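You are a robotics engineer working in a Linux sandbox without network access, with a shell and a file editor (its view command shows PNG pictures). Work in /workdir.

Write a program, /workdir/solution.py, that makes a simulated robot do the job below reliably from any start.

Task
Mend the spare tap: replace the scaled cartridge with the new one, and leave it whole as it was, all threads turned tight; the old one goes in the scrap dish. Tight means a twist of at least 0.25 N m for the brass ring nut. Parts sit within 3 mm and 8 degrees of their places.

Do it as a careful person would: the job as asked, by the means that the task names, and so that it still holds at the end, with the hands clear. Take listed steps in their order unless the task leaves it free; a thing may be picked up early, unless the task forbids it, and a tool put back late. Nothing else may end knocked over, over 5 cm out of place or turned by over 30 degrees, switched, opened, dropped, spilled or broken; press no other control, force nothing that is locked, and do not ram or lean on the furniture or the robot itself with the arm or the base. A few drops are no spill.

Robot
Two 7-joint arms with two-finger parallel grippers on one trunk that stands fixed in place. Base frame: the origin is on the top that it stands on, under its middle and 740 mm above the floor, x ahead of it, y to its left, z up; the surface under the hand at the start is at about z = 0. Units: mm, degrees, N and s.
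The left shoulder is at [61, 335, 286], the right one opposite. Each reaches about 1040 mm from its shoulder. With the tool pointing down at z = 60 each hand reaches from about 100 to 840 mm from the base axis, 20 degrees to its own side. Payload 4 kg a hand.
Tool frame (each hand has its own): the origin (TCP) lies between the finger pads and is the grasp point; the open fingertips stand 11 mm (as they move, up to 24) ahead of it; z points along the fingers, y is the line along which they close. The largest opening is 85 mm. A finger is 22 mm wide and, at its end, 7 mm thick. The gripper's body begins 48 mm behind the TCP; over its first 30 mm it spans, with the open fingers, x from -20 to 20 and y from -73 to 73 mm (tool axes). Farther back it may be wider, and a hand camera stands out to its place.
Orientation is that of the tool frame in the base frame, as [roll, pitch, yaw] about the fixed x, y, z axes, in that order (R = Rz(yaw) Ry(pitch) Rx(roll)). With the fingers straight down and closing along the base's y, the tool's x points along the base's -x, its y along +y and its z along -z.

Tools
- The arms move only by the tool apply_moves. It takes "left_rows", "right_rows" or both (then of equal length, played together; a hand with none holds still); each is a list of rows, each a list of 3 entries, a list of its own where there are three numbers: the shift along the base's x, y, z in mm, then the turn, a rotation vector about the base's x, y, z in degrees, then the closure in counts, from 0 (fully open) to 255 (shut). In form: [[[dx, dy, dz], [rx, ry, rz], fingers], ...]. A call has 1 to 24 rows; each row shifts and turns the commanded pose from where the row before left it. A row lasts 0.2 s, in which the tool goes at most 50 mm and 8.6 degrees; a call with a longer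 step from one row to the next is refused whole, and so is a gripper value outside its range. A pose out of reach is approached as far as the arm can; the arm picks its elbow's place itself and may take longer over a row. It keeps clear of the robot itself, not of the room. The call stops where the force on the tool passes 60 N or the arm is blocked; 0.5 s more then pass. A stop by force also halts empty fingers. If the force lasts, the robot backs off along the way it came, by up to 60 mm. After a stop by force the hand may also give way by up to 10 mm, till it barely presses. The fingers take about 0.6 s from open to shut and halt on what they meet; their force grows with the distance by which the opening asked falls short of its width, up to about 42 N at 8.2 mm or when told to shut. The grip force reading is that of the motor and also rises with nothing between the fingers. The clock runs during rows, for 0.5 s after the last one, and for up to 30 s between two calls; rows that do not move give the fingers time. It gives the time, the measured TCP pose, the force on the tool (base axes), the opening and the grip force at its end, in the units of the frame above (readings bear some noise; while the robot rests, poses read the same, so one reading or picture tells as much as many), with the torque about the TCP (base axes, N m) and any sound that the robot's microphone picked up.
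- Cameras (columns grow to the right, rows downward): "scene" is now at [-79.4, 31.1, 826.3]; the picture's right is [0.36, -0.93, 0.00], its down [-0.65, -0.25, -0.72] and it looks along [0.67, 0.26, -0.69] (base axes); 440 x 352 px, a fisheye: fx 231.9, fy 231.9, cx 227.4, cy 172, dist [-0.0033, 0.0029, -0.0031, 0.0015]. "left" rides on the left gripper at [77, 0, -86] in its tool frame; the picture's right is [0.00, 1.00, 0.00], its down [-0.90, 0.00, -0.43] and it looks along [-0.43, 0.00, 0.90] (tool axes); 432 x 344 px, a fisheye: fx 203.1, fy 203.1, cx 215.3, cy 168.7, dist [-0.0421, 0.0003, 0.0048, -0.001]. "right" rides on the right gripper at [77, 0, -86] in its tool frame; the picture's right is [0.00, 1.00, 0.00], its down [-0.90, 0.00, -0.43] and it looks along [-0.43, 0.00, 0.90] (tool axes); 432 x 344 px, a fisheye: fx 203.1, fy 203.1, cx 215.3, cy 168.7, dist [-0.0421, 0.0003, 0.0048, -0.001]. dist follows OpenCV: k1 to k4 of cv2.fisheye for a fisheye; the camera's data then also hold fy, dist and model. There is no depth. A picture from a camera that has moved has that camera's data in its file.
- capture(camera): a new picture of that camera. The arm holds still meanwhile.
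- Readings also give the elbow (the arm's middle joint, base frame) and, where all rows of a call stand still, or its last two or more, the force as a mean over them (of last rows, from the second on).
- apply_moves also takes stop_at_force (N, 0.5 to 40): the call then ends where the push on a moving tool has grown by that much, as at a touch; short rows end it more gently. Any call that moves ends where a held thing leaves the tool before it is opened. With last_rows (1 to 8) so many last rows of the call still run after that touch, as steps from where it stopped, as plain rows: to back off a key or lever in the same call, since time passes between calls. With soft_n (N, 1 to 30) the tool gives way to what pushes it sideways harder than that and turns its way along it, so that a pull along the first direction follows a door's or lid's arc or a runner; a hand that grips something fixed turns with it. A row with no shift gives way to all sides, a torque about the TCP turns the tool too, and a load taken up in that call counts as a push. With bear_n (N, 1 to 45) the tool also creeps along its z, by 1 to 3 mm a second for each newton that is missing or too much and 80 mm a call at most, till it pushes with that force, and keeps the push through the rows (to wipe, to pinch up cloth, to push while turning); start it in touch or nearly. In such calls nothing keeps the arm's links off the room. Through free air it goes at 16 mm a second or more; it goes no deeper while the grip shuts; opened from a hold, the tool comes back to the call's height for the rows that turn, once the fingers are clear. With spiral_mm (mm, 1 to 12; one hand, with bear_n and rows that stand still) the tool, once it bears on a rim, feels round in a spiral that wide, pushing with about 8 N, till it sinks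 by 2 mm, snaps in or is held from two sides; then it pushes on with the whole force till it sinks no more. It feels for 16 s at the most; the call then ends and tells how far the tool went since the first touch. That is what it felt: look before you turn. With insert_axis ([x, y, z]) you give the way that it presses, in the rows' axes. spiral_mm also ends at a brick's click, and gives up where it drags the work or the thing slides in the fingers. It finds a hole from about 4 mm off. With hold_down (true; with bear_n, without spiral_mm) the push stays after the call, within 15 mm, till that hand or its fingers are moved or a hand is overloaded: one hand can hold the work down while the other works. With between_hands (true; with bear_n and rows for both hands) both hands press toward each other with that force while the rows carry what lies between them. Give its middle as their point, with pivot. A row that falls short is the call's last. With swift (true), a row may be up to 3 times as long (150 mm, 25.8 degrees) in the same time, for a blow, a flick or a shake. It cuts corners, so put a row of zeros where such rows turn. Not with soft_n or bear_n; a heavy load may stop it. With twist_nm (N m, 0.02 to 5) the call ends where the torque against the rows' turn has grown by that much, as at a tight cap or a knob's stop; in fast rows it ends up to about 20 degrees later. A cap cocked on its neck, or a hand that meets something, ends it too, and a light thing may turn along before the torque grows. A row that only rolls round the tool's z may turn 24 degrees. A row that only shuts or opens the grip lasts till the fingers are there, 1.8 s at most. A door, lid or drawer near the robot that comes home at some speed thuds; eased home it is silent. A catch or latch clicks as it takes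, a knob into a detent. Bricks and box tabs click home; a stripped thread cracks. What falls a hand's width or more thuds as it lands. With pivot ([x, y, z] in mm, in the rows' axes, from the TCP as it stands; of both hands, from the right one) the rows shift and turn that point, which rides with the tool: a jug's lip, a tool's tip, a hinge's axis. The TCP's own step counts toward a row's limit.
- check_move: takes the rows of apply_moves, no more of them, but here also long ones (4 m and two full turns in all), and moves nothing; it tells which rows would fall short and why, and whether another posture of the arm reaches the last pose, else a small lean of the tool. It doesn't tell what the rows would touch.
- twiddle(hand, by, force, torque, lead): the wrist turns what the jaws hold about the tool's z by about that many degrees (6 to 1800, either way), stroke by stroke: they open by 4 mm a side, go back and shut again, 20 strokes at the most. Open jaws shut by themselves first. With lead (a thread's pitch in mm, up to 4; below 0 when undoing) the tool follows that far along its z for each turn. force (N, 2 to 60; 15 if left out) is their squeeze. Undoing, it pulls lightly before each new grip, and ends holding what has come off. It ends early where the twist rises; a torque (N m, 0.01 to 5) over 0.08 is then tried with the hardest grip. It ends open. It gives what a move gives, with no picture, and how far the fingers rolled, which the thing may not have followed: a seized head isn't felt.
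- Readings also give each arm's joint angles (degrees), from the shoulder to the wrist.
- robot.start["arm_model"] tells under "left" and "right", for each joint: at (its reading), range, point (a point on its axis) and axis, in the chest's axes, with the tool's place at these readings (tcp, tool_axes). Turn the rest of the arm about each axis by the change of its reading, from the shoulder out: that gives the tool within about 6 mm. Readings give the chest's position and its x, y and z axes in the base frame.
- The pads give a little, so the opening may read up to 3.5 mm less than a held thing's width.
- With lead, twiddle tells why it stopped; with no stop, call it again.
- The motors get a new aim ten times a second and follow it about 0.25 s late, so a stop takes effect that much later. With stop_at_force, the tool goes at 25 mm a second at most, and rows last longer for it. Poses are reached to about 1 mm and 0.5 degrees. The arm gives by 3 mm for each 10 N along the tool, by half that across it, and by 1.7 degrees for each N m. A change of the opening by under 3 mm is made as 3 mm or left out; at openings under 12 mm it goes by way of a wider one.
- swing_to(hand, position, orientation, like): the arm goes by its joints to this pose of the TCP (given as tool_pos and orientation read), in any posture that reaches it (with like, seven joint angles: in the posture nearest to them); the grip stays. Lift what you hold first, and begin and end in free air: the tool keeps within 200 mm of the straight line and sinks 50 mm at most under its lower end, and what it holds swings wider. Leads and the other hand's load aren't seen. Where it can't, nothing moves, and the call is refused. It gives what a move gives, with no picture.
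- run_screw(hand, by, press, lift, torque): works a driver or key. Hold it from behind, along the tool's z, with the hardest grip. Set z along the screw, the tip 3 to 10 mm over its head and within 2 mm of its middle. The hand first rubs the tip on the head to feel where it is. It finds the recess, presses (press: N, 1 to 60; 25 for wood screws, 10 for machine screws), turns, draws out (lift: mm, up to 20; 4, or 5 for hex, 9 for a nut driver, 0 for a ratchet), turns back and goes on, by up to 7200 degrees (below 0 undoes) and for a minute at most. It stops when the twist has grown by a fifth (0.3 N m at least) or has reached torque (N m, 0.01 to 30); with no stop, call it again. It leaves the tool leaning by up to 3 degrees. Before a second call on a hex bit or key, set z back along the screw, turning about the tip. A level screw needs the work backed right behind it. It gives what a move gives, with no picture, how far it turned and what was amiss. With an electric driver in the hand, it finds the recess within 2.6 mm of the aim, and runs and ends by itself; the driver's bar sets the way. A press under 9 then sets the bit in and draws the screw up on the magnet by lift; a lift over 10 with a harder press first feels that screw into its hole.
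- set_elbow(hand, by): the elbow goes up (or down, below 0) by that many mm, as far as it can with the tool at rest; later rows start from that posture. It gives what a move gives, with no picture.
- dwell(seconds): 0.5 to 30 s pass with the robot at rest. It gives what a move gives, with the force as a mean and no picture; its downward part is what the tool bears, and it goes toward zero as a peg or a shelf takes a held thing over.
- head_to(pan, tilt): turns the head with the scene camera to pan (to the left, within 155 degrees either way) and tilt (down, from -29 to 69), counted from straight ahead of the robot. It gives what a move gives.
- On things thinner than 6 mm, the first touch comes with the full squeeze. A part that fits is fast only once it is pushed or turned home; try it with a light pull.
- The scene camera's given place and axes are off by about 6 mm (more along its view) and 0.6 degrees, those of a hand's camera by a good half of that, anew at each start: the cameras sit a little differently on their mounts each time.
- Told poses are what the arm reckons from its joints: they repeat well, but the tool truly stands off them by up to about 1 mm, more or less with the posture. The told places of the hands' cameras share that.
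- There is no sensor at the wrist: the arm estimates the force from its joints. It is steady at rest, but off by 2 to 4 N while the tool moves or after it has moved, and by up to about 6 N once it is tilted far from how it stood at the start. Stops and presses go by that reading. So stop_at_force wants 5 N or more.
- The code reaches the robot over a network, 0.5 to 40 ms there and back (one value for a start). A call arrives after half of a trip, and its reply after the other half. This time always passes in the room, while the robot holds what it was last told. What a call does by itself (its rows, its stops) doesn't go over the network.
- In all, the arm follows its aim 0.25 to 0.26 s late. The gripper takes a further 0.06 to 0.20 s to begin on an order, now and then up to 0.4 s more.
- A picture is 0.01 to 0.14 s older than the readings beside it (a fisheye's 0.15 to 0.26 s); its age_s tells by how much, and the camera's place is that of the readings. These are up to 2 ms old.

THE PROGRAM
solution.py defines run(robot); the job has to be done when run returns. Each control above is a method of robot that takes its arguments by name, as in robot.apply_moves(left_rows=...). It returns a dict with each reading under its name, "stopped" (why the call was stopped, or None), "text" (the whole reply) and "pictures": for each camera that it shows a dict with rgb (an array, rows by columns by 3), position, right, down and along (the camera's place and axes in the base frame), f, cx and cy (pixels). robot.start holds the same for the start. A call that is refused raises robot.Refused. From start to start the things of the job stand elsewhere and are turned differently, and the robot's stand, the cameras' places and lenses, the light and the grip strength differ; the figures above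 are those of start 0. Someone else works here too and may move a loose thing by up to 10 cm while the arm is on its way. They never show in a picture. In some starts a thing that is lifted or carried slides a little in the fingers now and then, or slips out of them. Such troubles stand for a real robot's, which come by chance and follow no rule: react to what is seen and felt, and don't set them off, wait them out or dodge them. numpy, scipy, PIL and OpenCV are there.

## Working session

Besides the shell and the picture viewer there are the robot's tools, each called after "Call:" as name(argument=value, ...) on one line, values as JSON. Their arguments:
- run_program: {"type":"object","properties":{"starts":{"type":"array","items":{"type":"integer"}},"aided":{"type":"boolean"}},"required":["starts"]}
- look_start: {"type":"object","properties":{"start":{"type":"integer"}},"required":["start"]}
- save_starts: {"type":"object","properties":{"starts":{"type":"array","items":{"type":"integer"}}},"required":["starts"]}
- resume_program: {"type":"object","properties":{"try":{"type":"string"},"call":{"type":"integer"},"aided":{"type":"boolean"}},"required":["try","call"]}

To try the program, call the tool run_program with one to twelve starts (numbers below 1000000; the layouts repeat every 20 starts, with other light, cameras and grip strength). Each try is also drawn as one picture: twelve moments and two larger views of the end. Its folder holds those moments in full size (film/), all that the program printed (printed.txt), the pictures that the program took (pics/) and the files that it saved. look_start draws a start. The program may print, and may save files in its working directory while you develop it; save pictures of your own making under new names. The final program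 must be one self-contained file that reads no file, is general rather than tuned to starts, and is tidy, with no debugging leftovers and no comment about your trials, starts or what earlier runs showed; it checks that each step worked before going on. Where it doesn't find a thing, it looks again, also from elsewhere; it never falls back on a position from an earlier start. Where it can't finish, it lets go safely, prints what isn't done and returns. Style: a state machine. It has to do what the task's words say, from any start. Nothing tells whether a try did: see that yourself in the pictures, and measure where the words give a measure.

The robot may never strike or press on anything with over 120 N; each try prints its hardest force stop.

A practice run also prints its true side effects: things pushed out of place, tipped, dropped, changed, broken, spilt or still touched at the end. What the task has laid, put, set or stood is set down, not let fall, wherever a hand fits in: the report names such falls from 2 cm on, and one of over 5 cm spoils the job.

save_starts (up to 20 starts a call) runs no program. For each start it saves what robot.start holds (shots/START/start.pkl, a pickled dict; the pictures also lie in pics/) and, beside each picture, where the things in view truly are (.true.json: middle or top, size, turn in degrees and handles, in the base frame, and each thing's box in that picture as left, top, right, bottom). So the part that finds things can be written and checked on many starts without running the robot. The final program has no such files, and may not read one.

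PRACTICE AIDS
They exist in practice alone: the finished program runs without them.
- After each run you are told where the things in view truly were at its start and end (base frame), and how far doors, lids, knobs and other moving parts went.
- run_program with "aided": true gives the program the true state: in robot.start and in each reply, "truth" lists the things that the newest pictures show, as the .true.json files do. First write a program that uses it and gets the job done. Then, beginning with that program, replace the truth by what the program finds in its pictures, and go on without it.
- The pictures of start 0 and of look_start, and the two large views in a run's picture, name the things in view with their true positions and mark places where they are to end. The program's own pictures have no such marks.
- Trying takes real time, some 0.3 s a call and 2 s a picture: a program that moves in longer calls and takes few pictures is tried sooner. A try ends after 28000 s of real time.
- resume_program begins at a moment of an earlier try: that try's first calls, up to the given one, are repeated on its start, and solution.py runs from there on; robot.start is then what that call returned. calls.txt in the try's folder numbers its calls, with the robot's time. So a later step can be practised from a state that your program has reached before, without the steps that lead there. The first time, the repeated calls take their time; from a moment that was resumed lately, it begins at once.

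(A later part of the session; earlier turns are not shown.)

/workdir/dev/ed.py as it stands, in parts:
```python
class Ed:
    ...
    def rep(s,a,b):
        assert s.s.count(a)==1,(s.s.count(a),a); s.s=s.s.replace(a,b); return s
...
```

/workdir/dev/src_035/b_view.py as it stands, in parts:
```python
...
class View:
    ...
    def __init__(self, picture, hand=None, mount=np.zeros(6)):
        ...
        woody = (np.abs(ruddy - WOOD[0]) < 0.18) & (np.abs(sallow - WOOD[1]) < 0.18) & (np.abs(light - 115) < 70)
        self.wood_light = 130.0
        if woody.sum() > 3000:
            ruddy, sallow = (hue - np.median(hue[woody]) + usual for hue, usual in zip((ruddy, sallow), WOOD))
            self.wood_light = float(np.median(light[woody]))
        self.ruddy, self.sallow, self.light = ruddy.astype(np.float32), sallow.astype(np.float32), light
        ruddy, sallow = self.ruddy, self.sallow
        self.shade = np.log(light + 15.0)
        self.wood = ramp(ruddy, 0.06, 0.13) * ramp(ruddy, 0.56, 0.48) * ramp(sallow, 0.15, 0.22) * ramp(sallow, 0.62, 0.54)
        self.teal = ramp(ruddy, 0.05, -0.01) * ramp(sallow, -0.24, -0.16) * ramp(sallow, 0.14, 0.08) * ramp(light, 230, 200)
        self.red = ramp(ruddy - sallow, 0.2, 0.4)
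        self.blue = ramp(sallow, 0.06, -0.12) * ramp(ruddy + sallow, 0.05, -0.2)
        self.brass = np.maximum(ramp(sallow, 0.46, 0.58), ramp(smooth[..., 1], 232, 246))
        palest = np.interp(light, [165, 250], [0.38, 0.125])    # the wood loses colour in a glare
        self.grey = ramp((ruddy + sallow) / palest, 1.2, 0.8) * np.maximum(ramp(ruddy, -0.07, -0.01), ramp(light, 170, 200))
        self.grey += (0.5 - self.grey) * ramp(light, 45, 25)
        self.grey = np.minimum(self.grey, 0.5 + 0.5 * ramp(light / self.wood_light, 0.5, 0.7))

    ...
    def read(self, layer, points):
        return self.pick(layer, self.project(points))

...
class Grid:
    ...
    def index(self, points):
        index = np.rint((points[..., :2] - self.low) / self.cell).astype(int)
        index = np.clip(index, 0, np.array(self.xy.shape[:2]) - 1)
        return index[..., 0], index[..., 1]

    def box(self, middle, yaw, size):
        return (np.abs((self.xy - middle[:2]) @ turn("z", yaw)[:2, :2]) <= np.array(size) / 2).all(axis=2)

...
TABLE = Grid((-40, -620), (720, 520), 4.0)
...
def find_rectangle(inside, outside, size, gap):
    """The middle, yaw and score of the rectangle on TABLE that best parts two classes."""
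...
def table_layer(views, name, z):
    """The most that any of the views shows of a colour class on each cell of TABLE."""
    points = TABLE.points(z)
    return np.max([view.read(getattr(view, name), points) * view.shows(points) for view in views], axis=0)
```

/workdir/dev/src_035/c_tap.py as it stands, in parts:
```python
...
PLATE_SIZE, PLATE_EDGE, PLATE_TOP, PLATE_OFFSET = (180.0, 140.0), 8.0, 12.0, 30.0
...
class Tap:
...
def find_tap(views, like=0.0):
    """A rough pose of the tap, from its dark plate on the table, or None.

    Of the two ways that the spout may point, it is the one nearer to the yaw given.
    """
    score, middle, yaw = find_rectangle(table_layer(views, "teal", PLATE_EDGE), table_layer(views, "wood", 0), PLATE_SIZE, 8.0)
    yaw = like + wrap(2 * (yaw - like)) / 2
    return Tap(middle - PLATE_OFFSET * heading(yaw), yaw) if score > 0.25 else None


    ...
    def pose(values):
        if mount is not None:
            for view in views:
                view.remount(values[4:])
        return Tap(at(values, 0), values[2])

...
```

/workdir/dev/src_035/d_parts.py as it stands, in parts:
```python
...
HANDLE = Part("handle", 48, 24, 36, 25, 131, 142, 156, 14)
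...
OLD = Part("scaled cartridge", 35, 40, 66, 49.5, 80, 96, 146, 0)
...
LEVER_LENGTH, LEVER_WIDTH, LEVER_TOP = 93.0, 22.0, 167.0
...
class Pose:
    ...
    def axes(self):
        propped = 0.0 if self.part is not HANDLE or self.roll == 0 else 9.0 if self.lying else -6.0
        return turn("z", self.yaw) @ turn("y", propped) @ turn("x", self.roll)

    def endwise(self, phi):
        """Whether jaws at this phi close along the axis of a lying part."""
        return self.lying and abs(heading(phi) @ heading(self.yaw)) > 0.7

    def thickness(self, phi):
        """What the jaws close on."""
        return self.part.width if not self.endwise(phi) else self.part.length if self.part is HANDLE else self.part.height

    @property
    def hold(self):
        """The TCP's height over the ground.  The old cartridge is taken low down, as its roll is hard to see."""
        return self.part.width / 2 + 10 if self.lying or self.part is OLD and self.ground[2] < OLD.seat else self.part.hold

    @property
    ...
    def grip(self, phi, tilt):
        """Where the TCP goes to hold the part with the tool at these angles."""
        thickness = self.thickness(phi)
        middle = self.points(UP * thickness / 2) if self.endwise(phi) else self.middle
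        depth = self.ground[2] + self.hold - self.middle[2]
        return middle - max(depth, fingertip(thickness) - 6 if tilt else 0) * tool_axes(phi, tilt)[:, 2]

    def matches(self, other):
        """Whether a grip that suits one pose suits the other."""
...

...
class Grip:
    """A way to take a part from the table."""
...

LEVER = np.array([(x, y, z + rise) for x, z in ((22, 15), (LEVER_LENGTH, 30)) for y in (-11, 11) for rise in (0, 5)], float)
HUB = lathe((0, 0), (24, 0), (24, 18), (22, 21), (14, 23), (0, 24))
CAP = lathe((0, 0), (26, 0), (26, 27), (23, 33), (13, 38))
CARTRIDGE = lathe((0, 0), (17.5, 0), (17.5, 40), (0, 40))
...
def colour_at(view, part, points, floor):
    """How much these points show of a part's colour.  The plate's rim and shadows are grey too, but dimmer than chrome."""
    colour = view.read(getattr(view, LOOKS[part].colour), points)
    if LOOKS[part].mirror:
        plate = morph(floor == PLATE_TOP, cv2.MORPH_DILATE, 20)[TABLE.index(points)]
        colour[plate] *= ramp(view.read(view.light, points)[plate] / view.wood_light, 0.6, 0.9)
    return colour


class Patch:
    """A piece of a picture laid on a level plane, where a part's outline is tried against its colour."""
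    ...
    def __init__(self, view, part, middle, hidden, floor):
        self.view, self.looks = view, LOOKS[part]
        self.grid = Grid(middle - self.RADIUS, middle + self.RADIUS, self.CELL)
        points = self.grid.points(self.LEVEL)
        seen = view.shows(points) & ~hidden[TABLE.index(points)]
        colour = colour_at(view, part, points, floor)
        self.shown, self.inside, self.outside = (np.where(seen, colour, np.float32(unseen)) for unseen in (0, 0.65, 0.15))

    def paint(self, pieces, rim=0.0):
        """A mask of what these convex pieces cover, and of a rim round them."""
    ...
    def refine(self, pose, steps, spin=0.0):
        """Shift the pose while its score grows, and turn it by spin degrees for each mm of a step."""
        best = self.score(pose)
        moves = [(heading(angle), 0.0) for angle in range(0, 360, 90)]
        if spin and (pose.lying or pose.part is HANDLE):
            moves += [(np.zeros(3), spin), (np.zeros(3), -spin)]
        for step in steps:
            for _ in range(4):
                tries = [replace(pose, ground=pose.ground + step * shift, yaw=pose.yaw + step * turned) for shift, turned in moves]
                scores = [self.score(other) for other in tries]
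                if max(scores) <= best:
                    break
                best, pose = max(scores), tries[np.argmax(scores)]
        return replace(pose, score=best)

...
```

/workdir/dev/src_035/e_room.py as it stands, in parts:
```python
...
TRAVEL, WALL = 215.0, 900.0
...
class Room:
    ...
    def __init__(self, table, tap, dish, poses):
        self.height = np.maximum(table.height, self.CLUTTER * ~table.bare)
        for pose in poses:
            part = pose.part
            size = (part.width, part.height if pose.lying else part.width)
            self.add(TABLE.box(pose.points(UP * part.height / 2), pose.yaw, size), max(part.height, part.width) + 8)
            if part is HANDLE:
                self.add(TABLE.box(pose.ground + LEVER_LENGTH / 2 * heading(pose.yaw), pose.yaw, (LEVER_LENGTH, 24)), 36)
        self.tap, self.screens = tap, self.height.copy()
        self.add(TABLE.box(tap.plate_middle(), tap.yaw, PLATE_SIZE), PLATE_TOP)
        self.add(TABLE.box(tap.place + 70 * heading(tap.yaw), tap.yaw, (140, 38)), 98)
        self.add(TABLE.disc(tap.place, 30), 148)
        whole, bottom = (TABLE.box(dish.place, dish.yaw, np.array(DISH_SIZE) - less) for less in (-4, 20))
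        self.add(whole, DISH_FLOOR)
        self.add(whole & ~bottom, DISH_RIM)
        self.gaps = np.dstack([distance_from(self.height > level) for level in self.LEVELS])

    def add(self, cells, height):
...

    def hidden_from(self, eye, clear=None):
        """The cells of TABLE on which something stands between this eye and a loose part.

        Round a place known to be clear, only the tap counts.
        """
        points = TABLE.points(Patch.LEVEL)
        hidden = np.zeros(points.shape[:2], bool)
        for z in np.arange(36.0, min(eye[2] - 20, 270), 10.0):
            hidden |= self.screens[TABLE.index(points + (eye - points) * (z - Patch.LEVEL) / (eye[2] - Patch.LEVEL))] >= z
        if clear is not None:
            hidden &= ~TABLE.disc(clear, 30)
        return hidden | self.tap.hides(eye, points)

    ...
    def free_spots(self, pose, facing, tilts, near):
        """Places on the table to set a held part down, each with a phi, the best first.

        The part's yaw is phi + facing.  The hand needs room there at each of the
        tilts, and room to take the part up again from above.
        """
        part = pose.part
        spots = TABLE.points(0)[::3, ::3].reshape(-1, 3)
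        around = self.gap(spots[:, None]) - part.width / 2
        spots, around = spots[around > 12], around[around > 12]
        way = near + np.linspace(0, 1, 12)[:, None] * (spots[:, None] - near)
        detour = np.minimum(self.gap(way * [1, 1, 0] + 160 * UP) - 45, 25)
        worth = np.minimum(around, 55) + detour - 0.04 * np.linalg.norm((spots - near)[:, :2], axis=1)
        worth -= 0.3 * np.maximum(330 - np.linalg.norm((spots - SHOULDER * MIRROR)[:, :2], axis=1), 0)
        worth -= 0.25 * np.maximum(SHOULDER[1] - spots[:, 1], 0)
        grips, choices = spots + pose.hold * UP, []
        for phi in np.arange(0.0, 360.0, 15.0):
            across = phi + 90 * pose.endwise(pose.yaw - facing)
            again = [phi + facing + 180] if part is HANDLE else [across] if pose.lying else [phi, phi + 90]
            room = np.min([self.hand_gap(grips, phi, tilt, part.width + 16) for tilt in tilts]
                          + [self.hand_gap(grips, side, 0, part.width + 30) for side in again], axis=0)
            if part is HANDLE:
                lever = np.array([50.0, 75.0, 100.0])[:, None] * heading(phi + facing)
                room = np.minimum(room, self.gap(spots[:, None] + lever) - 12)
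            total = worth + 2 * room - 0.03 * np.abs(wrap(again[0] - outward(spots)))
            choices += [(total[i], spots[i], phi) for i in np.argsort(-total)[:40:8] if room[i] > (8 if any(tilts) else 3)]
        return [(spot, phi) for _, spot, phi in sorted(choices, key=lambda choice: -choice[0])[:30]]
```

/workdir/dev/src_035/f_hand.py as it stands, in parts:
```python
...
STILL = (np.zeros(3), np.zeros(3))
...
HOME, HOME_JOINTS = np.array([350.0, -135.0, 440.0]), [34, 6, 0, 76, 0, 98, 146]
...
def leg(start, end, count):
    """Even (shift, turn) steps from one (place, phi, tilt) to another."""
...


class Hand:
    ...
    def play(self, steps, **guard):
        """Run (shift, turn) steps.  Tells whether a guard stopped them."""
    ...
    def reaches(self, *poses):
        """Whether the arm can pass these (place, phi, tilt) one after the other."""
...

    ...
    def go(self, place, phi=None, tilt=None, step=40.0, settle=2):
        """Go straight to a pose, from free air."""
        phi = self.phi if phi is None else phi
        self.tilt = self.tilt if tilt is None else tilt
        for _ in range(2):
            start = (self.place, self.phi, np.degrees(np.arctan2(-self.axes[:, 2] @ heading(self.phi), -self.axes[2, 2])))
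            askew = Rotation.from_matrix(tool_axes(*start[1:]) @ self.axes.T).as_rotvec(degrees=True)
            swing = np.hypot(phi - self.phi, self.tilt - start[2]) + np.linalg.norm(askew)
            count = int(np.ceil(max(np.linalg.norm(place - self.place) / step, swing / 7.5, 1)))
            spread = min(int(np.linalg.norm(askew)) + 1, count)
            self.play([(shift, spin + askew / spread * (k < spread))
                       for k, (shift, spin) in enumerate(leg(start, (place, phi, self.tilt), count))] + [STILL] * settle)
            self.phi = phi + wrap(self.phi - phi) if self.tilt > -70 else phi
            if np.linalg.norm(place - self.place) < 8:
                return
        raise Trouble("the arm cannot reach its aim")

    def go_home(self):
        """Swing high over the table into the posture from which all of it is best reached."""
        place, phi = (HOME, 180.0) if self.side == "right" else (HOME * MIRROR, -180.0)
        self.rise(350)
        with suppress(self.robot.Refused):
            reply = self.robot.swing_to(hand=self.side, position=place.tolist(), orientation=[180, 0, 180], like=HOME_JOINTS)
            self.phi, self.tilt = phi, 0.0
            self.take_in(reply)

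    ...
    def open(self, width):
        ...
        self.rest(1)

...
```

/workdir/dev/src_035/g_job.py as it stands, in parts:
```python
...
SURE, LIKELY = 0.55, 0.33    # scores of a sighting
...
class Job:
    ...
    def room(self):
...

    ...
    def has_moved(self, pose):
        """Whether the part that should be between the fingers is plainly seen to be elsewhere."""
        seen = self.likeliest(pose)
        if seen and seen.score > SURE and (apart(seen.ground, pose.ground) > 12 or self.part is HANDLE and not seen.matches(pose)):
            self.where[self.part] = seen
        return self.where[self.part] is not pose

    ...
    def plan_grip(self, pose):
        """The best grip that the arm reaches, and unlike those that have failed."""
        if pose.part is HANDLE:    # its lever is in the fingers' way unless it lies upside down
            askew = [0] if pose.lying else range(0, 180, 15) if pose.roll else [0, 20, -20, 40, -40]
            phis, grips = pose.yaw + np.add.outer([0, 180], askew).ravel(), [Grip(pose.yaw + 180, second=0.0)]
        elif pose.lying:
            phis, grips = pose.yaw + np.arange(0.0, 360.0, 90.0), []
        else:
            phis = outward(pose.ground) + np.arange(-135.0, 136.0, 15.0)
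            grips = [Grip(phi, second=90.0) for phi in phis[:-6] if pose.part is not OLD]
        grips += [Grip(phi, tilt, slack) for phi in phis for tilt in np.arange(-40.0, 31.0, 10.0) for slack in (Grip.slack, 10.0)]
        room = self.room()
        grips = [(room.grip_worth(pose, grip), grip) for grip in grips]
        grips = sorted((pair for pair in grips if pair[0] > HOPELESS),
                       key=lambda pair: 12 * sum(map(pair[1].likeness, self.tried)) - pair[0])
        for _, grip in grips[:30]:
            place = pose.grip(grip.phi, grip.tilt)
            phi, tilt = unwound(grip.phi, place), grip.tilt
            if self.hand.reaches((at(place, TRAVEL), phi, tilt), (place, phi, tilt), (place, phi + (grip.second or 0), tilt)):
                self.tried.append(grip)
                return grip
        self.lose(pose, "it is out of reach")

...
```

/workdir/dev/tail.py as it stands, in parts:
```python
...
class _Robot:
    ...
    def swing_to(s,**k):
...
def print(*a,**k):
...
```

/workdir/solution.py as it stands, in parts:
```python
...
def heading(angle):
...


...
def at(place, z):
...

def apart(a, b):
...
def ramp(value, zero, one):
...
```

```bash
cd /workdir && cp solution.py /tmp/before.py && python3 - <<'E'
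import sys
sys.path.insert(0,'dev')
from ed import Ed
with Ed('src/b_view.py') as e:
    e.rep('''        self.wood = ramp(ruddy, 0.06, 0.13) * ramp(ruddy, 0.56, 0.48) * ramp(sallow, 0.15, 0.22) * ramp(sallow, 0.62, 0.54)
''','''        self.wood = (ramp(ruddy, 0.06, 0.13) * ramp(ruddy, 0.56, 0.48)
                     * ramp(sallow, 0.15, 0.22) * ramp(sallow, 0.62, 0.54))
''')
    e.rep('''        self.teal = ramp(ruddy, 0.05, -0.01) * ramp(sallow, -0.24, -0.16) * ramp(sallow, 0.14, 0.08) * ramp(light, 230, 200)
''','''        self.teal = (ramp(ruddy, 0.05, -0.01) * ramp(sallow, -0.24, -0.16)
                     * ramp(sallow, 0.14, 0.08) * ramp(light, 230, 200))
''')
    e.rep('''        self.grey = ramp((ruddy + sallow) / palest, 1.2, 0.8) * np.maximum(ramp(ruddy, -0.07, -0.01), ramp(light, 170, 200))
''','''        self.grey = (ramp((ruddy + sallow) / palest, 1.2, 0.8)
                     * np.maximum(ramp(ruddy, -0.07, -0.01), ramp(light, 170, 200)))
''')
with Ed('src/c_tap.py') as e:
    e.rep('''    score, middle, yaw = find_rectangle(table_layer(views, "teal", PLATE_EDGE), table_layer(views, "wood", 0), PLATE_SIZE, 8.0)
''','''    score, middle, yaw = find_rectangle(
        table_layer(views, "teal", PLATE_EDGE), table_layer(views, "wood", 0), PLATE_SIZE, 8.0)
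''')
with Ed('src/d_parts.py') as e:
    e.rep('''        return self.part.width if not self.endwise(phi) else self.part.length if self.part is HANDLE else self.part.height
''','''        if not self.endwise(phi):
            return self.part.width
        return self.part.length if self.part is HANDLE else self.part.height
''')
    e.rep('''        return self.part.width / 2 + 10 if self.lying or self.part is OLD and self.ground[2] < OLD.seat else self.part.hold
''','''        if self.lying or self.part is OLD and self.ground[2] < OLD.seat:
            return self.part.width / 2 + 10
        return self.part.hold
''')
    e.rep('''LEVER = np.array([(x, y, z + rise) for x, z in ((22, 15), (LEVER_LENGTH, 30)) for y in (-11, 11) for rise in (0, 5)], float)
''','''LEVER = np.array([(x, y, z + rise) for x, z in ((22, 15), (LEVER_LENGTH, 30))
                  for y in (-11, 11) for rise in (0, 5)], float)
''')
    e.rep('''    """How much these points show of a part's colour.  The plate's rim and shadows are grey too, but dimmer than chrome."""
''','''    """How much these points show of a part's colour.

    The plate's rim and shadows are grey too, but dimmer than chrome.
    """
''')
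    e.rep('''        self.shown, self.inside, self.outside = (np.where(seen, colour, np.float32(unseen)) for unseen in (0, 0.65, 0.15))
''','''        self.shown, self.inside, self.outside = (
            np.where(seen, colour, np.float32(unseen)) for unseen in (0, 0.65, 0.15))
''')
    e.rep('''                tries = [replace(pose, ground=pose.ground + step * shift, yaw=pose.yaw + step * turned) for shift, turned in moves]
''','''                tries = [replace(pose, ground=pose.ground + step * shift, yaw=pose.yaw + step * turned)
                         for shift, turned in moves]
''')
with Ed('src/e_room.py') as e:
    e.rep('''                self.add(TABLE.box(pose.ground + LEVER_LENGTH / 2 * heading(pose.yaw), pose.yaw, (LEVER_LENGTH, 24)), 36)
''','''                lever = pose.ground + LEVER_LENGTH / 2 * heading(pose.yaw)
                self.add(TABLE.box(lever, pose.yaw, (LEVER_LENGTH, 24)), 36)
''')
    e.rep('''            hidden |= self.screens[TABLE.index(points + (eye - points) * (z - Patch.LEVEL) / (eye[2] - Patch.LEVEL))] >= z
''','''            sight = points + (eye - points) * (z - Patch.LEVEL) / (eye[2] - Patch.LEVEL)
            hidden |= self.screens[TABLE.index(sight)] >= z
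''')
    e.rep('''            choices += [(total[i], spots[i], phi) for i in np.argsort(-total)[:40:8] if room[i] > (8 if any(tilts) else 3)]
''','''            enough = 8 if any(tilts) else 3
            choices += [(total[i], spots[i], phi) for i in np.argsort(-total)[:40:8] if room[i] > enough]
''')
with Ed('src/f_hand.py') as e:
    e.rep('''            start = (self.place, self.phi, np.degrees(np.arctan2(-self.axes[:, 2] @ heading(self.phi), -self.axes[2, 2])))
''','''            leaning = np.degrees(np.arctan2(-self.axes[:, 2] @ heading(self.phi), -self.axes[2, 2]))
            start = (self.place, self.phi, leaning)
''')
    e.rep('''np.hypot(phi - self.phi, self.tilt - start[2])''','''np.hypot(phi - self.phi, self.tilt - leaning)''')
    e.rep('''            self.play([(shift, spin + askew / spread * (k < spread))
                       for k, (shift, spin) in enumerate(leg(start, (place, phi, self.tilt), count))] + [STILL] * settle)
''','''            steps = leg(start, (place, phi, self.tilt), count)
            steps[:spread] = [(shift, spin + askew / spread) for shift, spin in steps[:spread]]
            self.play(steps + [STILL] * settle)
''')
    e.rep('''            reply = self.robot.swing_to(hand=self.side, position=place.tolist(), orientation=[180, 0, 180], like=HOME_JOINTS)
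''','''            reply = self.robot.swing_to(
                hand=self.side, position=place.tolist(), orientation=[180, 0, 180], like=HOME_JOINTS)
''')
with Ed('src/g_job.py') as e:
    e.rep('''        if seen and seen.score > SURE and (apart(seen.ground, pose.ground) > 12 or self.part is HANDLE and not seen.matches(pose)):
            self.where[self.part] = seen
''','''        if seen and seen.score > SURE:
            if apart(seen.ground, pose.ground) > 12 or self.part is HANDLE and not seen.matches(pose):
                self.where[self.part] = seen
''')
    e.rep('''        grips += [Grip(phi, tilt, slack) for phi in phis for tilt in np.arange(-40.0, 31.0, 10.0) for slack in (Grip.slack, 10.0)]
''','''        grips += [Grip(phi, tilt, slack) for phi in phis
                  for tilt in np.arange(-40.0, 31.0, 10.0) for slack in (Grip.slack, 10.0)]
''')
    e.rep('''            if self.hand.reaches((at(place, TRAVEL), phi, tilt), (place, phi, tilt), (place, phi + (grip.second or 0), tilt)):
''','''            rolled = phi + (grip.second or 0)
            if self.hand.reaches((at(place, TRAVEL), phi, tilt), (place, phi, tilt), (place, rolled, tilt)):
''')
E
dev/build.sh final; awk 'length>120{print FILENAME": "FNR": "length}' solution.py
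python3 - <<'E'
import ast,difflib
a=ast.unparse(ast.parse(open('/tmp/before.py').read())).split('\n'); b=ast.unparse(ast.parse(open('/workdir/solution.py').read())).split('\n')
for l in difflib.unified_diff(a,b,lineterm='',n=0):
    if not l.startswith('@@'): print(l[:190])
E
```

```text
1608 solution.py
--- 
+++ 
-        return self.part.width if not self.endwise(phi) else self.part.length if self.part is HANDLE else self.part.height
+        if not self.endwise(phi):
+            return self.part.width
+        return self.part.length if self.part is HANDLE else self.part.height
-        return self.part.width / 2 + 10 if self.lying or (self.part is OLD and self.ground[2] < OLD.seat) else self.part.hold
+        if self.lying or (self.part is OLD and self.ground[2] < OLD.seat):
+            return self.part.width / 2 + 10
+        return self.part.hold
-    """How much these points show of a part's colour.  The plate's rim and shadows are grey too, but dimmer than chrome."""
+    """How much these points show of a part's colour.
+
+    The plate's rim and shadows are grey too, but dimmer than chrome.
+    """
-                self.add(TABLE.box(pose.ground + LEVER_LENGTH / 2 * heading(pose.yaw), pose.yaw, (LEVER_LENGTH, 24)), 36)
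+                lever = pose.ground + LEVER_LENGTH / 2 * heading(pose.yaw)
+                self.add(TABLE.box(lever, pose.yaw, (LEVER_LENGTH, 24)), 36)
-            hidden |= self.screens[TABLE.index(points + (eye - points) * (z - Patch.LEVEL) / (eye[2] - Patch.LEVEL))] >= z
+            sight = points + (eye - points) * (z - Patch.LEVEL) / (eye[2] - Patch.LEVEL)
+            hidden |= self.screens[TABLE.index(sight)] >= z
-            choices += [(total[i], spots[i], phi) for i in np.argsort(-total)[:40:8] if room[i] > (8 if any(tilts) else 3)]
+            enough = 8 if any(tilts) else 3
+            choices += [(total[i], spots[i], phi) for i in np.argsort(-total)[:40:8] if room[i] > enough]
-            start = (self.place, self.phi, np.degrees(np.arctan2(-self.axes[:, 2] @ heading(self.phi), -self.axes[2, 2])))
+            leaning = np.degrees(np.arctan2(-self.axes[:, 2] @ heading(self.phi), -self.axes[2, 2]))
+            start = (self.place, self.phi, leaning)
-            swing = np.hypot(phi - self.phi, self.tilt - start[2]) + np.linalg.norm(askew)
+            swing = np.hypot(phi - self.phi, self.tilt - leaning) + np.linalg.norm(askew)
-            self.play([(shift, spin + askew / spread * (k < spread)) for k, (shift, spin) in enumerate(leg(start, (place, phi, self.tilt), count))] + [STILL] * settle)
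+            steps = leg(start, (place, phi, self.tilt), count)
+            steps[:spread] = [(shift, spin + askew / spread) for shift, spin in steps[:spread]]
+            self.play(steps + [STILL] * settle)
-        if seen and seen.score > SURE and (apart(seen.ground, pose.ground) > 12 or (self.part is HANDLE and (not seen.matches(pose)))):
-            self.where[self.part] = seen
+        if seen and seen.score > SURE:
+            if apart(seen.ground, pose.ground) > 12 or (self.part is HANDLE and (not seen.matches(pose))):
+                self.where[self.part] = seen
-            if self.hand.reaches((at(place, TRAVEL), phi, tilt), (place, phi, tilt), (place, phi + (grip.second or 0), tilt)):
+            rolled = phi + (grip.second or 0)
+            if self.hand.reaches((at(place, TRAVEL), phi, tilt), (place, phi, tilt), (place, rolled, tilt)):
```

Call:
run_program(starts=[412,413,414,415,416,417,418,419,420,421,422,423], aided=false)

```text
start 412: the program ran to its end; ended at 575 s after 348 calls; force stops 0; side effects: none; picture: runs/036_start412/film.png
truly, at the start (base frame, mm): spare mixer tap middle [355.0, -12.0, 52.0], turned -46.0 degrees; new cartridge middle [305.0, 198.0, 41.0], turned 48.0 degrees; chrome dome cover middle [330.0, 13.0, 111.0], turned -46.0 degrees; mixer handle middle [354.0, -12.0, 149.0], turned -46.0 degrees; scrap dish top [284.0, -234.0, 4.0], turned -125.0 degrees; spare tap leaflet middle [599.0, -41.0, 133.0], turned -90.0 degrees; scrap dish middle [284.0, -234.0, 13.0], turned -125.0 degrees; cartridge board middle [350.0, 228.0, 4.0], turned -58.0 degrees
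truly, at the end (base frame, mm): spare mixer tap middle [354.0, -12.0, 52.0], turned -46.0 degrees; new cartridge middle [330.0, 13.0, 113.0], turned 27.0 degrees; chrome dome cover middle [330.0, 13.0, 111.0], turned -46.0 degrees; mixer handle middle [354.0, -12.0, 149.0], turned -47.0 degrees; scaled cartridge middle [297.0, -230.0, 37.0], turned -156.0 degrees; scrap dish top [284.0, -234.0, 4.0], turned -125.0 degrees; spare tap leaflet middle [599.0, -41.0, 133.0], turned -90.0 degrees; cartridge board middle [350.0, 228.0, 4.0], turned -58.0 degrees; scrap dish middle [284.0, -234.0, 13.0], turned -125.0 degrees
The tap is mended.

start 413: the program ran to its end; ended at 740 s after 488 calls; force stops 0; side effects: none; picture: runs/036_start413/film.png
truly, at the start (base frame, mm): spare mixer tap middle [281.0, -19.0, 52.0], turned -133.0 degrees; new cartridge middle [210.0, 259.0, 41.0], turned 58.0 degrees; chrome dome cover middle [305.0, 6.0, 111.0], turned -133.0 degrees; mixer handle middle [281.0, -19.0, 149.0], turned -133.0 degrees; scrap dish top [269.0, -253.0, 4.0], turned -60.0 degrees; spare tap leaflet middle [527.0, 51.0, 133.0], turned -93.0 degrees; scrap dish middle [269.0, -253.0, 13.0], turned -60.0 degrees
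truly, at the end (base frame, mm): spare mixer tap middle [283.0, -19.0, 52.0], turned -134.0 degrees; new cartridge middle [307.0, 5.0, 113.0], turned 74.0 degrees; chrome dome cover middle [307.0, 6.0, 111.0], turned -124.0 degrees; mixer handle middle [283.0, -19.0, 149.0], turned -134.0 degrees; scaled cartridge middle [264.0, -253.0, 37.0], turned -158.0 degrees; scrap dish top [269.0, -253.0, 4.0], turned -60.0 degrees; spare tap leaflet middle [527.0, 51.0, 133.0], turned -93.0 degrees; cartridge board middle [240.0, 222.0, 4.0], turned -70.0 degrees; scrap dish middle [269.0, -253.0, 13.0], turned -60.0 degrees
take_off (ring nut): the part slipped out of the fingers
The tap is mended.

start 414: the program ran to its end; ended at 599 s after 364 calls; force stops 0; side effects: none; picture: runs/036_start414/film.png
truly, at the start (base frame, mm): spare mixer tap middle [293.0, 24.0, 52.0], turned -40.0 degrees; new cartridge middle [253.0, 250.0, 41.0], turned -112.0 degrees; chrome dome cover middle [267.0, 46.0, 111.0], turned -40.0 degrees; mixer handle middle [293.0, 24.0, 149.0], turned -40.0 degrees; scrap dish top [286.0, -271.0, 4.0], turned -83.0 degrees; spare tap leaflet middle [530.0, -6.0, 133.0], turned -92.0 degrees; scrap dish middle [286.0, -271.0, 13.0], turned -83.0 degrees; cartridge board middle [276.0, 260.0, 4.0], turned -90.0 degrees
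truly, at the end (base frame, mm): spare mixer tap middle [293.0, 24.0, 52.0], turned -40.0 degrees; new cartridge middle [267.0, 46.0, 113.0], turned -103.0 degrees; chrome dome cover middle [266.0, 46.0, 111.0], turned -126.0 degrees; mixer handle middle [293.0, 24.0, 149.0], turned -39.0 degrees; scaled cartridge middle [282.0, -273.0, 37.0], turned -164.0 degrees; scrap dish top [286.0, -271.0, 4.0], turned -83.0 degrees; spare tap leaflet middle [530.0, -6.0, 133.0], turned -92.0 degrees; cartridge board middle [276.0, 260.0, 4.0], turned -90.0 degrees
The tap is mended.

start 415: the program ran to its end; ended at 607 s after 381 calls; force stops 0; side effects: none; picture: runs/036_start415/film.png
truly, at the start (base frame, mm): spare mixer tap middle [213.0, 18.0, 52.0], turned -125.0 degrees; new cartridge middle [253.0, 209.0, 41.0], turned -136.0 degrees; chrome dome cover middle [233.0, 46.0, 111.0], turned -125.0 degrees; mixer handle middle [213.0, 18.0, 149.0], turned -125.0 degrees; scrap dish top [361.0, -231.0, 4.0], turned -108.0 degrees; spare tap leaflet middle [578.0, -27.0, 133.0], turned -95.0 degrees; scrap dish middle [361.0, -231.0, 13.0], turned -108.0 degrees; cartridge board middle [283.0, 259.0, 4.0], turned -68.0 degrees
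truly, at the end (base frame, mm): spare mixer tap middle [214.0, 18.0, 52.0], turned -125.0 degrees; new cartridge middle [234.0, 46.0, 113.0], turned 118.0 degrees; chrome dome cover middle [234.0, 46.0, 111.0], turned -170.0 degrees; mixer handle middle [214.0, 18.0, 149.0], turned -125.0 degrees; scaled cartridge middle [360.0, -232.0, 37.0], turned -160.0 degrees; scrap dish top [361.0, -231.0, 4.0], turned -108.0 degrees; cartridge board middle [283.0, 259.0, 4.0], turned -68.0 degrees; coarse filter middle [-15.0, -105.0, 30.0], turned -96.0 degrees; spare tap leaflet middle [578.0, -27.0, 133.0], turned -95.0 degrees; mill crank middle [-15.0, 175.0, 13.0], turned -178.0 degrees; scrap dish middle [361.0, -231.0, 13.0], turned -108.0 degrees
The tap is mended.

start 416: the program ran to its end; ended at 595 s after 369 calls; force stops 0; side effects: none; picture: runs/036_start416/film.png
truly, at the start (base frame, mm): spare mixer tap middle [275.0, 36.0, 52.0], turned -152.0 degrees; new cartridge middle [417.0, 232.0, 41.0], turned 115.0 degrees; chrome dome cover middle [306.0, 52.0, 111.0], turned -152.0 degrees; mixer handle middle [276.0, 36.0, 149.0], turned -152.0 degrees; scrap dish top [412.0, -253.0, 4.0], turned -84.0 degrees; scrap dish middle [412.0, -253.0, 13.0], turned -84.0 degrees; spare tap leaflet middle [621.0, -44.0, 133.0], turned -85.0 degrees; cartridge board middle [385.0, 259.0, 4.0], turned -88.0 degrees
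truly, at the end (base frame, mm): spare mixer tap middle [276.0, 36.0, 52.0], turned -152.0 degrees; new cartridge middle [306.0, 52.0, 113.0], turned -4.0 degrees; chrome dome cover middle [306.0, 52.0, 111.0], turned 86.0 degrees; mixer handle middle [276.0, 36.0, 149.0], turned -152.0 degrees; scaled cartridge middle [415.0, -252.0, 37.0], turned -173.0 degrees; scrap dish top [412.0, -253.0, 4.0], turned -84.0 degrees; cartridge board middle [385.0, 259.0, 4.0], turned -88.0 degrees; spare tap leaflet middle [621.0, -44.0, 133.0], turned -85.0 degrees; coarse filter middle [35.0, -105.0, 30.0], turned -95.0 degrees; mill crank middle [35.0, 175.0, 13.0], turned -178.0 degrees
The tap is mended.

start 417: the program ran to its end; ended at 551 s after 340 calls; force stops 0; side effects: none; picture: runs/036_start417/film.png
truly, at the start (base frame, mm): spare mixer tap middle [391.0, -108.0, 52.0], turned -71.0 degrees; new cartridge middle [356.0, 189.0, 41.0], turned -159.0 degrees; chrome dome cover middle [380.0, -75.0, 111.0], turned -71.0 degrees; mixer handle middle [391.0, -108.0, 149.0], turned -71.0 degrees; scrap dish top [346.0, -324.0, 4.0], turned -86.0 degrees; cartridge board middle [338.0, 133.0, 4.0], turned -71.0 degrees; spare tap leaflet middle [617.0, -119.0, 133.0], turned -95.0 degrees; scrap dish middle [346.0, -324.0, 13.0], turned -86.0 degrees
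truly, at the end (base frame, mm): spare mixer tap middle [389.0, -107.0, 52.0], turned -70.0 degrees; new cartridge middle [376.0, -74.0, 113.0], turned 162.0 degrees; chrome dome cover middle [376.0, -74.0, 111.0], turned -167.0 degrees; mixer handle middle [388.0, -107.0, 149.0], turned -71.0 degrees; scaled cartridge middle [343.0, -324.0, 37.0], turned -176.0 degrees; scrap dish top [346.0, -324.0, 4.0], turned -86.0 degrees; spare tap leaflet middle [617.0, -119.0, 133.0], turned -95.0 degrees; cartridge board middle [338.0, 133.0, 4.0], turned -71.0 degrees; scrap dish middle [346.0, -324.0, 13.0], turned -86.0 degrees
The tap is mended.

start 418: the program ran to its end; ended at 582 s after 353 calls; force stops 0; side effects: none; picture: runs/036_start418/film.png
truly, at the start (base frame, mm): spare mixer tap middle [230.0, 44.0, 52.0], turned -90.0 degrees; new cartridge middle [323.0, 254.0, 41.0], turned 90.0 degrees; chrome dome cover middle [230.0, 79.0, 111.0], turned -90.0 degrees; mixer handle middle [230.0, 44.0, 149.0], turned -90.0 degrees; scrap dish top [362.0, -188.0, 4.0], turned -109.0 degrees; spare tap leaflet middle [570.0, -67.0, 133.0], turned -86.0 degrees; cartridge board middle [281.0, 252.0, 4.0], turned -77.0 degrees; scrap dish middle [362.0, -188.0, 13.0], turned -109.0 degrees
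truly, at the end (base frame, mm): spare mixer tap middle [230.0, 44.0, 52.0], turned -91.0 degrees; new cartridge middle [231.0, 78.0, 113.0], turned 23.0 degrees; chrome dome cover middle [231.0, 79.0, 111.0], turned 154.0 degrees; mixer handle middle [230.0, 44.0, 149.0], turned -90.0 degrees; scaled cartridge middle [364.0, -192.0, 37.0], turned -155.0 degrees; scrap dish top [362.0, -188.0, 4.0], turned -109.0 degrees; cartridge board middle [281.0, 252.0, 4.0], turned -77.0 degrees; mill crank middle [-15.0, 175.0, 13.0], turned -178.0 degrees; coarse filter middle [-15.0, -105.0, 30.0], turned -95.0 degrees; spare tap leaflet middle [570.0, -67.0, 133.0], turned -86.0 degrees; scrap dish middle [362.0, -188.0, 13.0], turned -109.0 degrees
The tap is mended.

start 419: the program ran to its end; ended at 852 s after 508 calls; force stops 0; side effects: none; picture: runs/036_start419/film.png
truly, at the start (base frame, mm): spare mixer tap middle [394.0, -9.0, 52.0], turned -91.0 degrees; new cartridge middle [367.0, 237.0, 41.0], turned -178.0 degrees; chrome dome cover middle [395.0, 26.0, 111.0], turned -91.0 degrees; mixer handle middle [394.0, -8.0, 149.0], turned -91.0 degrees; scrap dish top [356.0, -202.0, 4.0], turned -112.0 degrees; scrap dish middle [356.0, -202.0, 13.0], turned -112.0 degrees; spare tap leaflet middle [616.0, -63.0, 133.0], turned -85.0 degrees; cartridge board middle [400.0, 207.0, 4.0], turned -106.0 degrees; yellow tea towel middle [346.0, -487.0, 20.0], its own corners [[348.0, -471.0, 1.0], [464.0, -550.0, 2.0], [369.0, -459.0, 2.0], [209.0, -499.0, 2.0]], 20% lying open
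truly, at the end (base frame, mm): spare mixer tap middle [394.0, -9.0, 52.0], turned -91.0 degrees; new cartridge middle [395.0, 27.0, 113.0], turned 121.0 degrees; chrome dome cover middle [395.0, 26.0, 111.0], turned 167.0 degrees; mixer handle middle [394.0, -8.0, 149.0], turned -91.0 degrees; scaled cartridge middle [363.0, -208.0, 37.0], turned -157.0 degrees; scrap dish top [361.0, -208.0, 4.0], turned -116.0 degrees; spare tap leaflet middle [616.0, -63.0, 133.0], turned -85.0 degrees; cartridge board middle [400.0, 207.0, 4.0], turned -106.0 degrees; scrap dish middle [361.0, -208.0, 13.0], turned -116.0 degrees
park (handle): the part slipped out of the fingers
park (handle): the part slipped out of the fingers
hand_over (handle): the part slipped out of the fingers
park (handle): the part slipped out of the fingers
The tap is mended.

start 420: the program ran to its end; ended at 588 s after 369 calls; force stops 0; side effects: none; picture: runs/036_start420/film.png
truly, at the start (base frame, mm): spare mixer tap middle [243.0, 8.0, 52.0], turned -122.0 degrees; new cartridge middle [410.0, 258.0, 41.0], turned -110.0 degrees; chrome dome cover middle [262.0, 37.0, 111.0], turned -122.0 degrees; mixer handle middle [244.0, 8.0, 149.0], turned -122.0 degrees; scrap dish top [318.0, -264.0, 4.0], turned -115.0 degrees; cartridge board middle [355.0, 259.0, 4.0], turned -99.0 degrees; spare tap leaflet middle [612.0, 28.0, 133.0], turned -84.0 degrees
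truly, at the end (base frame, mm): spare mixer tap middle [243.0, 8.0, 52.0], turned -123.0 degrees; new cartridge middle [262.0, 38.0, 113.0], turned -177.0 degrees; chrome dome cover middle [262.0, 38.0, 111.0], turned -112.0 degrees; mixer handle middle [243.0, 9.0, 149.0], turned -123.0 degrees; scaled cartridge middle [316.0, -264.0, 37.0], turned -159.0 degrees; scrap dish top [318.0, -264.0, 4.0], turned -115.0 degrees; coarse filter middle [35.0, -105.0, 30.0], turned -96.0 degrees; cartridge board middle [355.0, 259.0, 4.0], turned -99.0 degrees; mill crank middle [35.0, 175.0, 13.0], turned -178.0 degrees; spare tap leaflet middle [612.0, 28.0, 133.0], turned -84.0 degrees; scrap dish middle [318.0, -264.0, 13.0], turned -115.0 degrees
The tap is mended.

start 421: the program ran to its end; ended at 588 s after 361 calls; force stops 0; side effects: none; picture: runs/036_start421/film.png
truly, at the start (base frame, mm): spare mixer tap middle [279.0, -74.0, 52.0], turned -59.0 degrees; new cartridge middle [307.0, 182.0, 41.0], turned -118.0 degrees; chrome dome cover middle [261.0, -44.0, 111.0], turned -59.0 degrees; mixer handle middle [279.0, -74.0, 149.0], turned -59.0 degrees; scrap dish top [292.0, -314.0, 4.0], turned -117.0 degrees; cartridge board middle [330.0, 160.0, 4.0], turned -64.0 degrees; spare tap leaflet middle [575.0, -144.0, 133.0], turned -94.0 degrees; scrap dish middle [292.0, -314.0, 13.0], turned -117.0 degrees
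truly, at the end (base frame, mm): spare mixer tap middle [279.0, -74.0, 52.0], turned -59.0 degrees; new cartridge middle [261.0, -45.0, 113.0], turned -152.0 degrees; chrome dome cover middle [260.0, -44.0, 111.0], turned -137.0 degrees; mixer handle middle [279.0, -74.0, 149.0], turned -58.0 degrees; scaled cartridge middle [289.0, -315.0, 37.0], turned -176.0 degrees; scrap dish top [292.0, -314.0, 4.0], turned -117.0 degrees; cartridge board middle [330.0, 160.0, 4.0], turned -64.0 degrees; spare tap leaflet middle [575.0, -144.0, 133.0], turned -94.0 degrees; scrap dish middle [292.0, -314.0, 13.0], turned -117.0 degrees; coarse filter middle [-15.0, -205.0, 30.0], turned -96.0 degrees; mill crank middle [-15.0, 75.0, 13.0], turned -178.0 degrees
The tap is mended.

start 422: the program ran to its end; ended at 588 s after 352 calls; force stops 0; side effects: none; picture: runs/036_start422/film.png
truly, at the start (base frame, mm): spare mixer tap middle [291.0, 27.0, 52.0], turned -116.0 degrees; new cartridge middle [267.0, 287.0, 41.0], turned 57.0 degrees; chrome dome cover middle [306.0, 58.0, 111.0], turned -116.0 degrees; mixer handle middle [291.0, 27.0, 149.0], turned -116.0 degrees; scrap dish top [300.0, -264.0, 4.0], turned -80.0 degrees; spare tap leaflet middle [531.0, 58.0, 133.0], turned -90.0 degrees; scrap dish middle [300.0, -264.0, 13.0], turned -80.0 degrees; cartridge board middle [201.0, 271.0, 4.0], turned -108.0 degrees
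truly, at the end (base frame, mm): spare mixer tap middle [291.0, 27.0, 52.0], turned -116.0 degrees; new cartridge middle [306.0, 58.0, 113.0], turned -58.0 degrees; chrome dome cover middle [307.0, 58.0, 111.0], turned 150.0 degrees; mixer handle middle [292.0, 27.0, 149.0], turned -116.0 degrees; scaled cartridge middle [316.0, -260.0, 37.0], turned -164.0 degrees; scrap dish top [300.0, -264.0, 4.0], turned -80.0 degrees; spare tap leaflet middle [531.0, 58.0, 133.0], turned -90.0 degrees; cartridge board middle [201.0, 271.0, 4.0], turned -108.0 degrees
The tap is mended.

start 423: the program ran to its end; ended at 618 s after 378 calls; force stops 0; side effects: none; picture: runs/036_start423/film.png
truly, at the start (base frame, mm): spare mixer tap middle [212.0, 24.0, 52.0], turned -42.0 degrees; new cartridge middle [256.0, 199.0, 41.0], turned 129.0 degrees; chrome dome cover middle [186.0, 48.0, 111.0], turned -42.0 degrees; mixer handle middle [212.0, 25.0, 149.0], turned -42.0 degrees; scrap dish top [313.0, -220.0, 4.0], turned -94.0 degrees; spare tap leaflet middle [523.0, -42.0, 133.0], turned -87.0 degrees; cartridge board middle [305.0, 250.0, 4.0], turned -83.0 degrees; scrap dish middle [313.0, -220.0, 13.0], turned -94.0 degrees
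truly, at the end (base frame, mm): spare mixer tap middle [212.0, 24.0, 52.0], turned -41.0 degrees; new cartridge middle [185.0, 48.0, 113.0], turned 106.0 degrees; chrome dome cover middle [186.0, 47.0, 111.0], turned -101.0 degrees; mixer handle middle [211.0, 25.0, 149.0], turned -41.0 degrees; scaled cartridge middle [312.0, -220.0, 37.0], turned -151.0 degrees; scrap dish top [313.0, -220.0, 4.0], turned -94.0 degrees; cartridge board middle [305.0, 250.0, 4.0], turned -83.0 degrees; coarse filter middle [-65.0, -105.0, 30.0], turned -95.0 degrees; spare tap leaflet middle [523.0, -42.0, 133.0], turned -87.0 degrees; mill crank middle [-65.0, 175.0, 13.0], turned -178.0 degrees; scrap dish middle [313.0, -220.0, 13.0], turned -94.0 degrees
The tap is mended.
```

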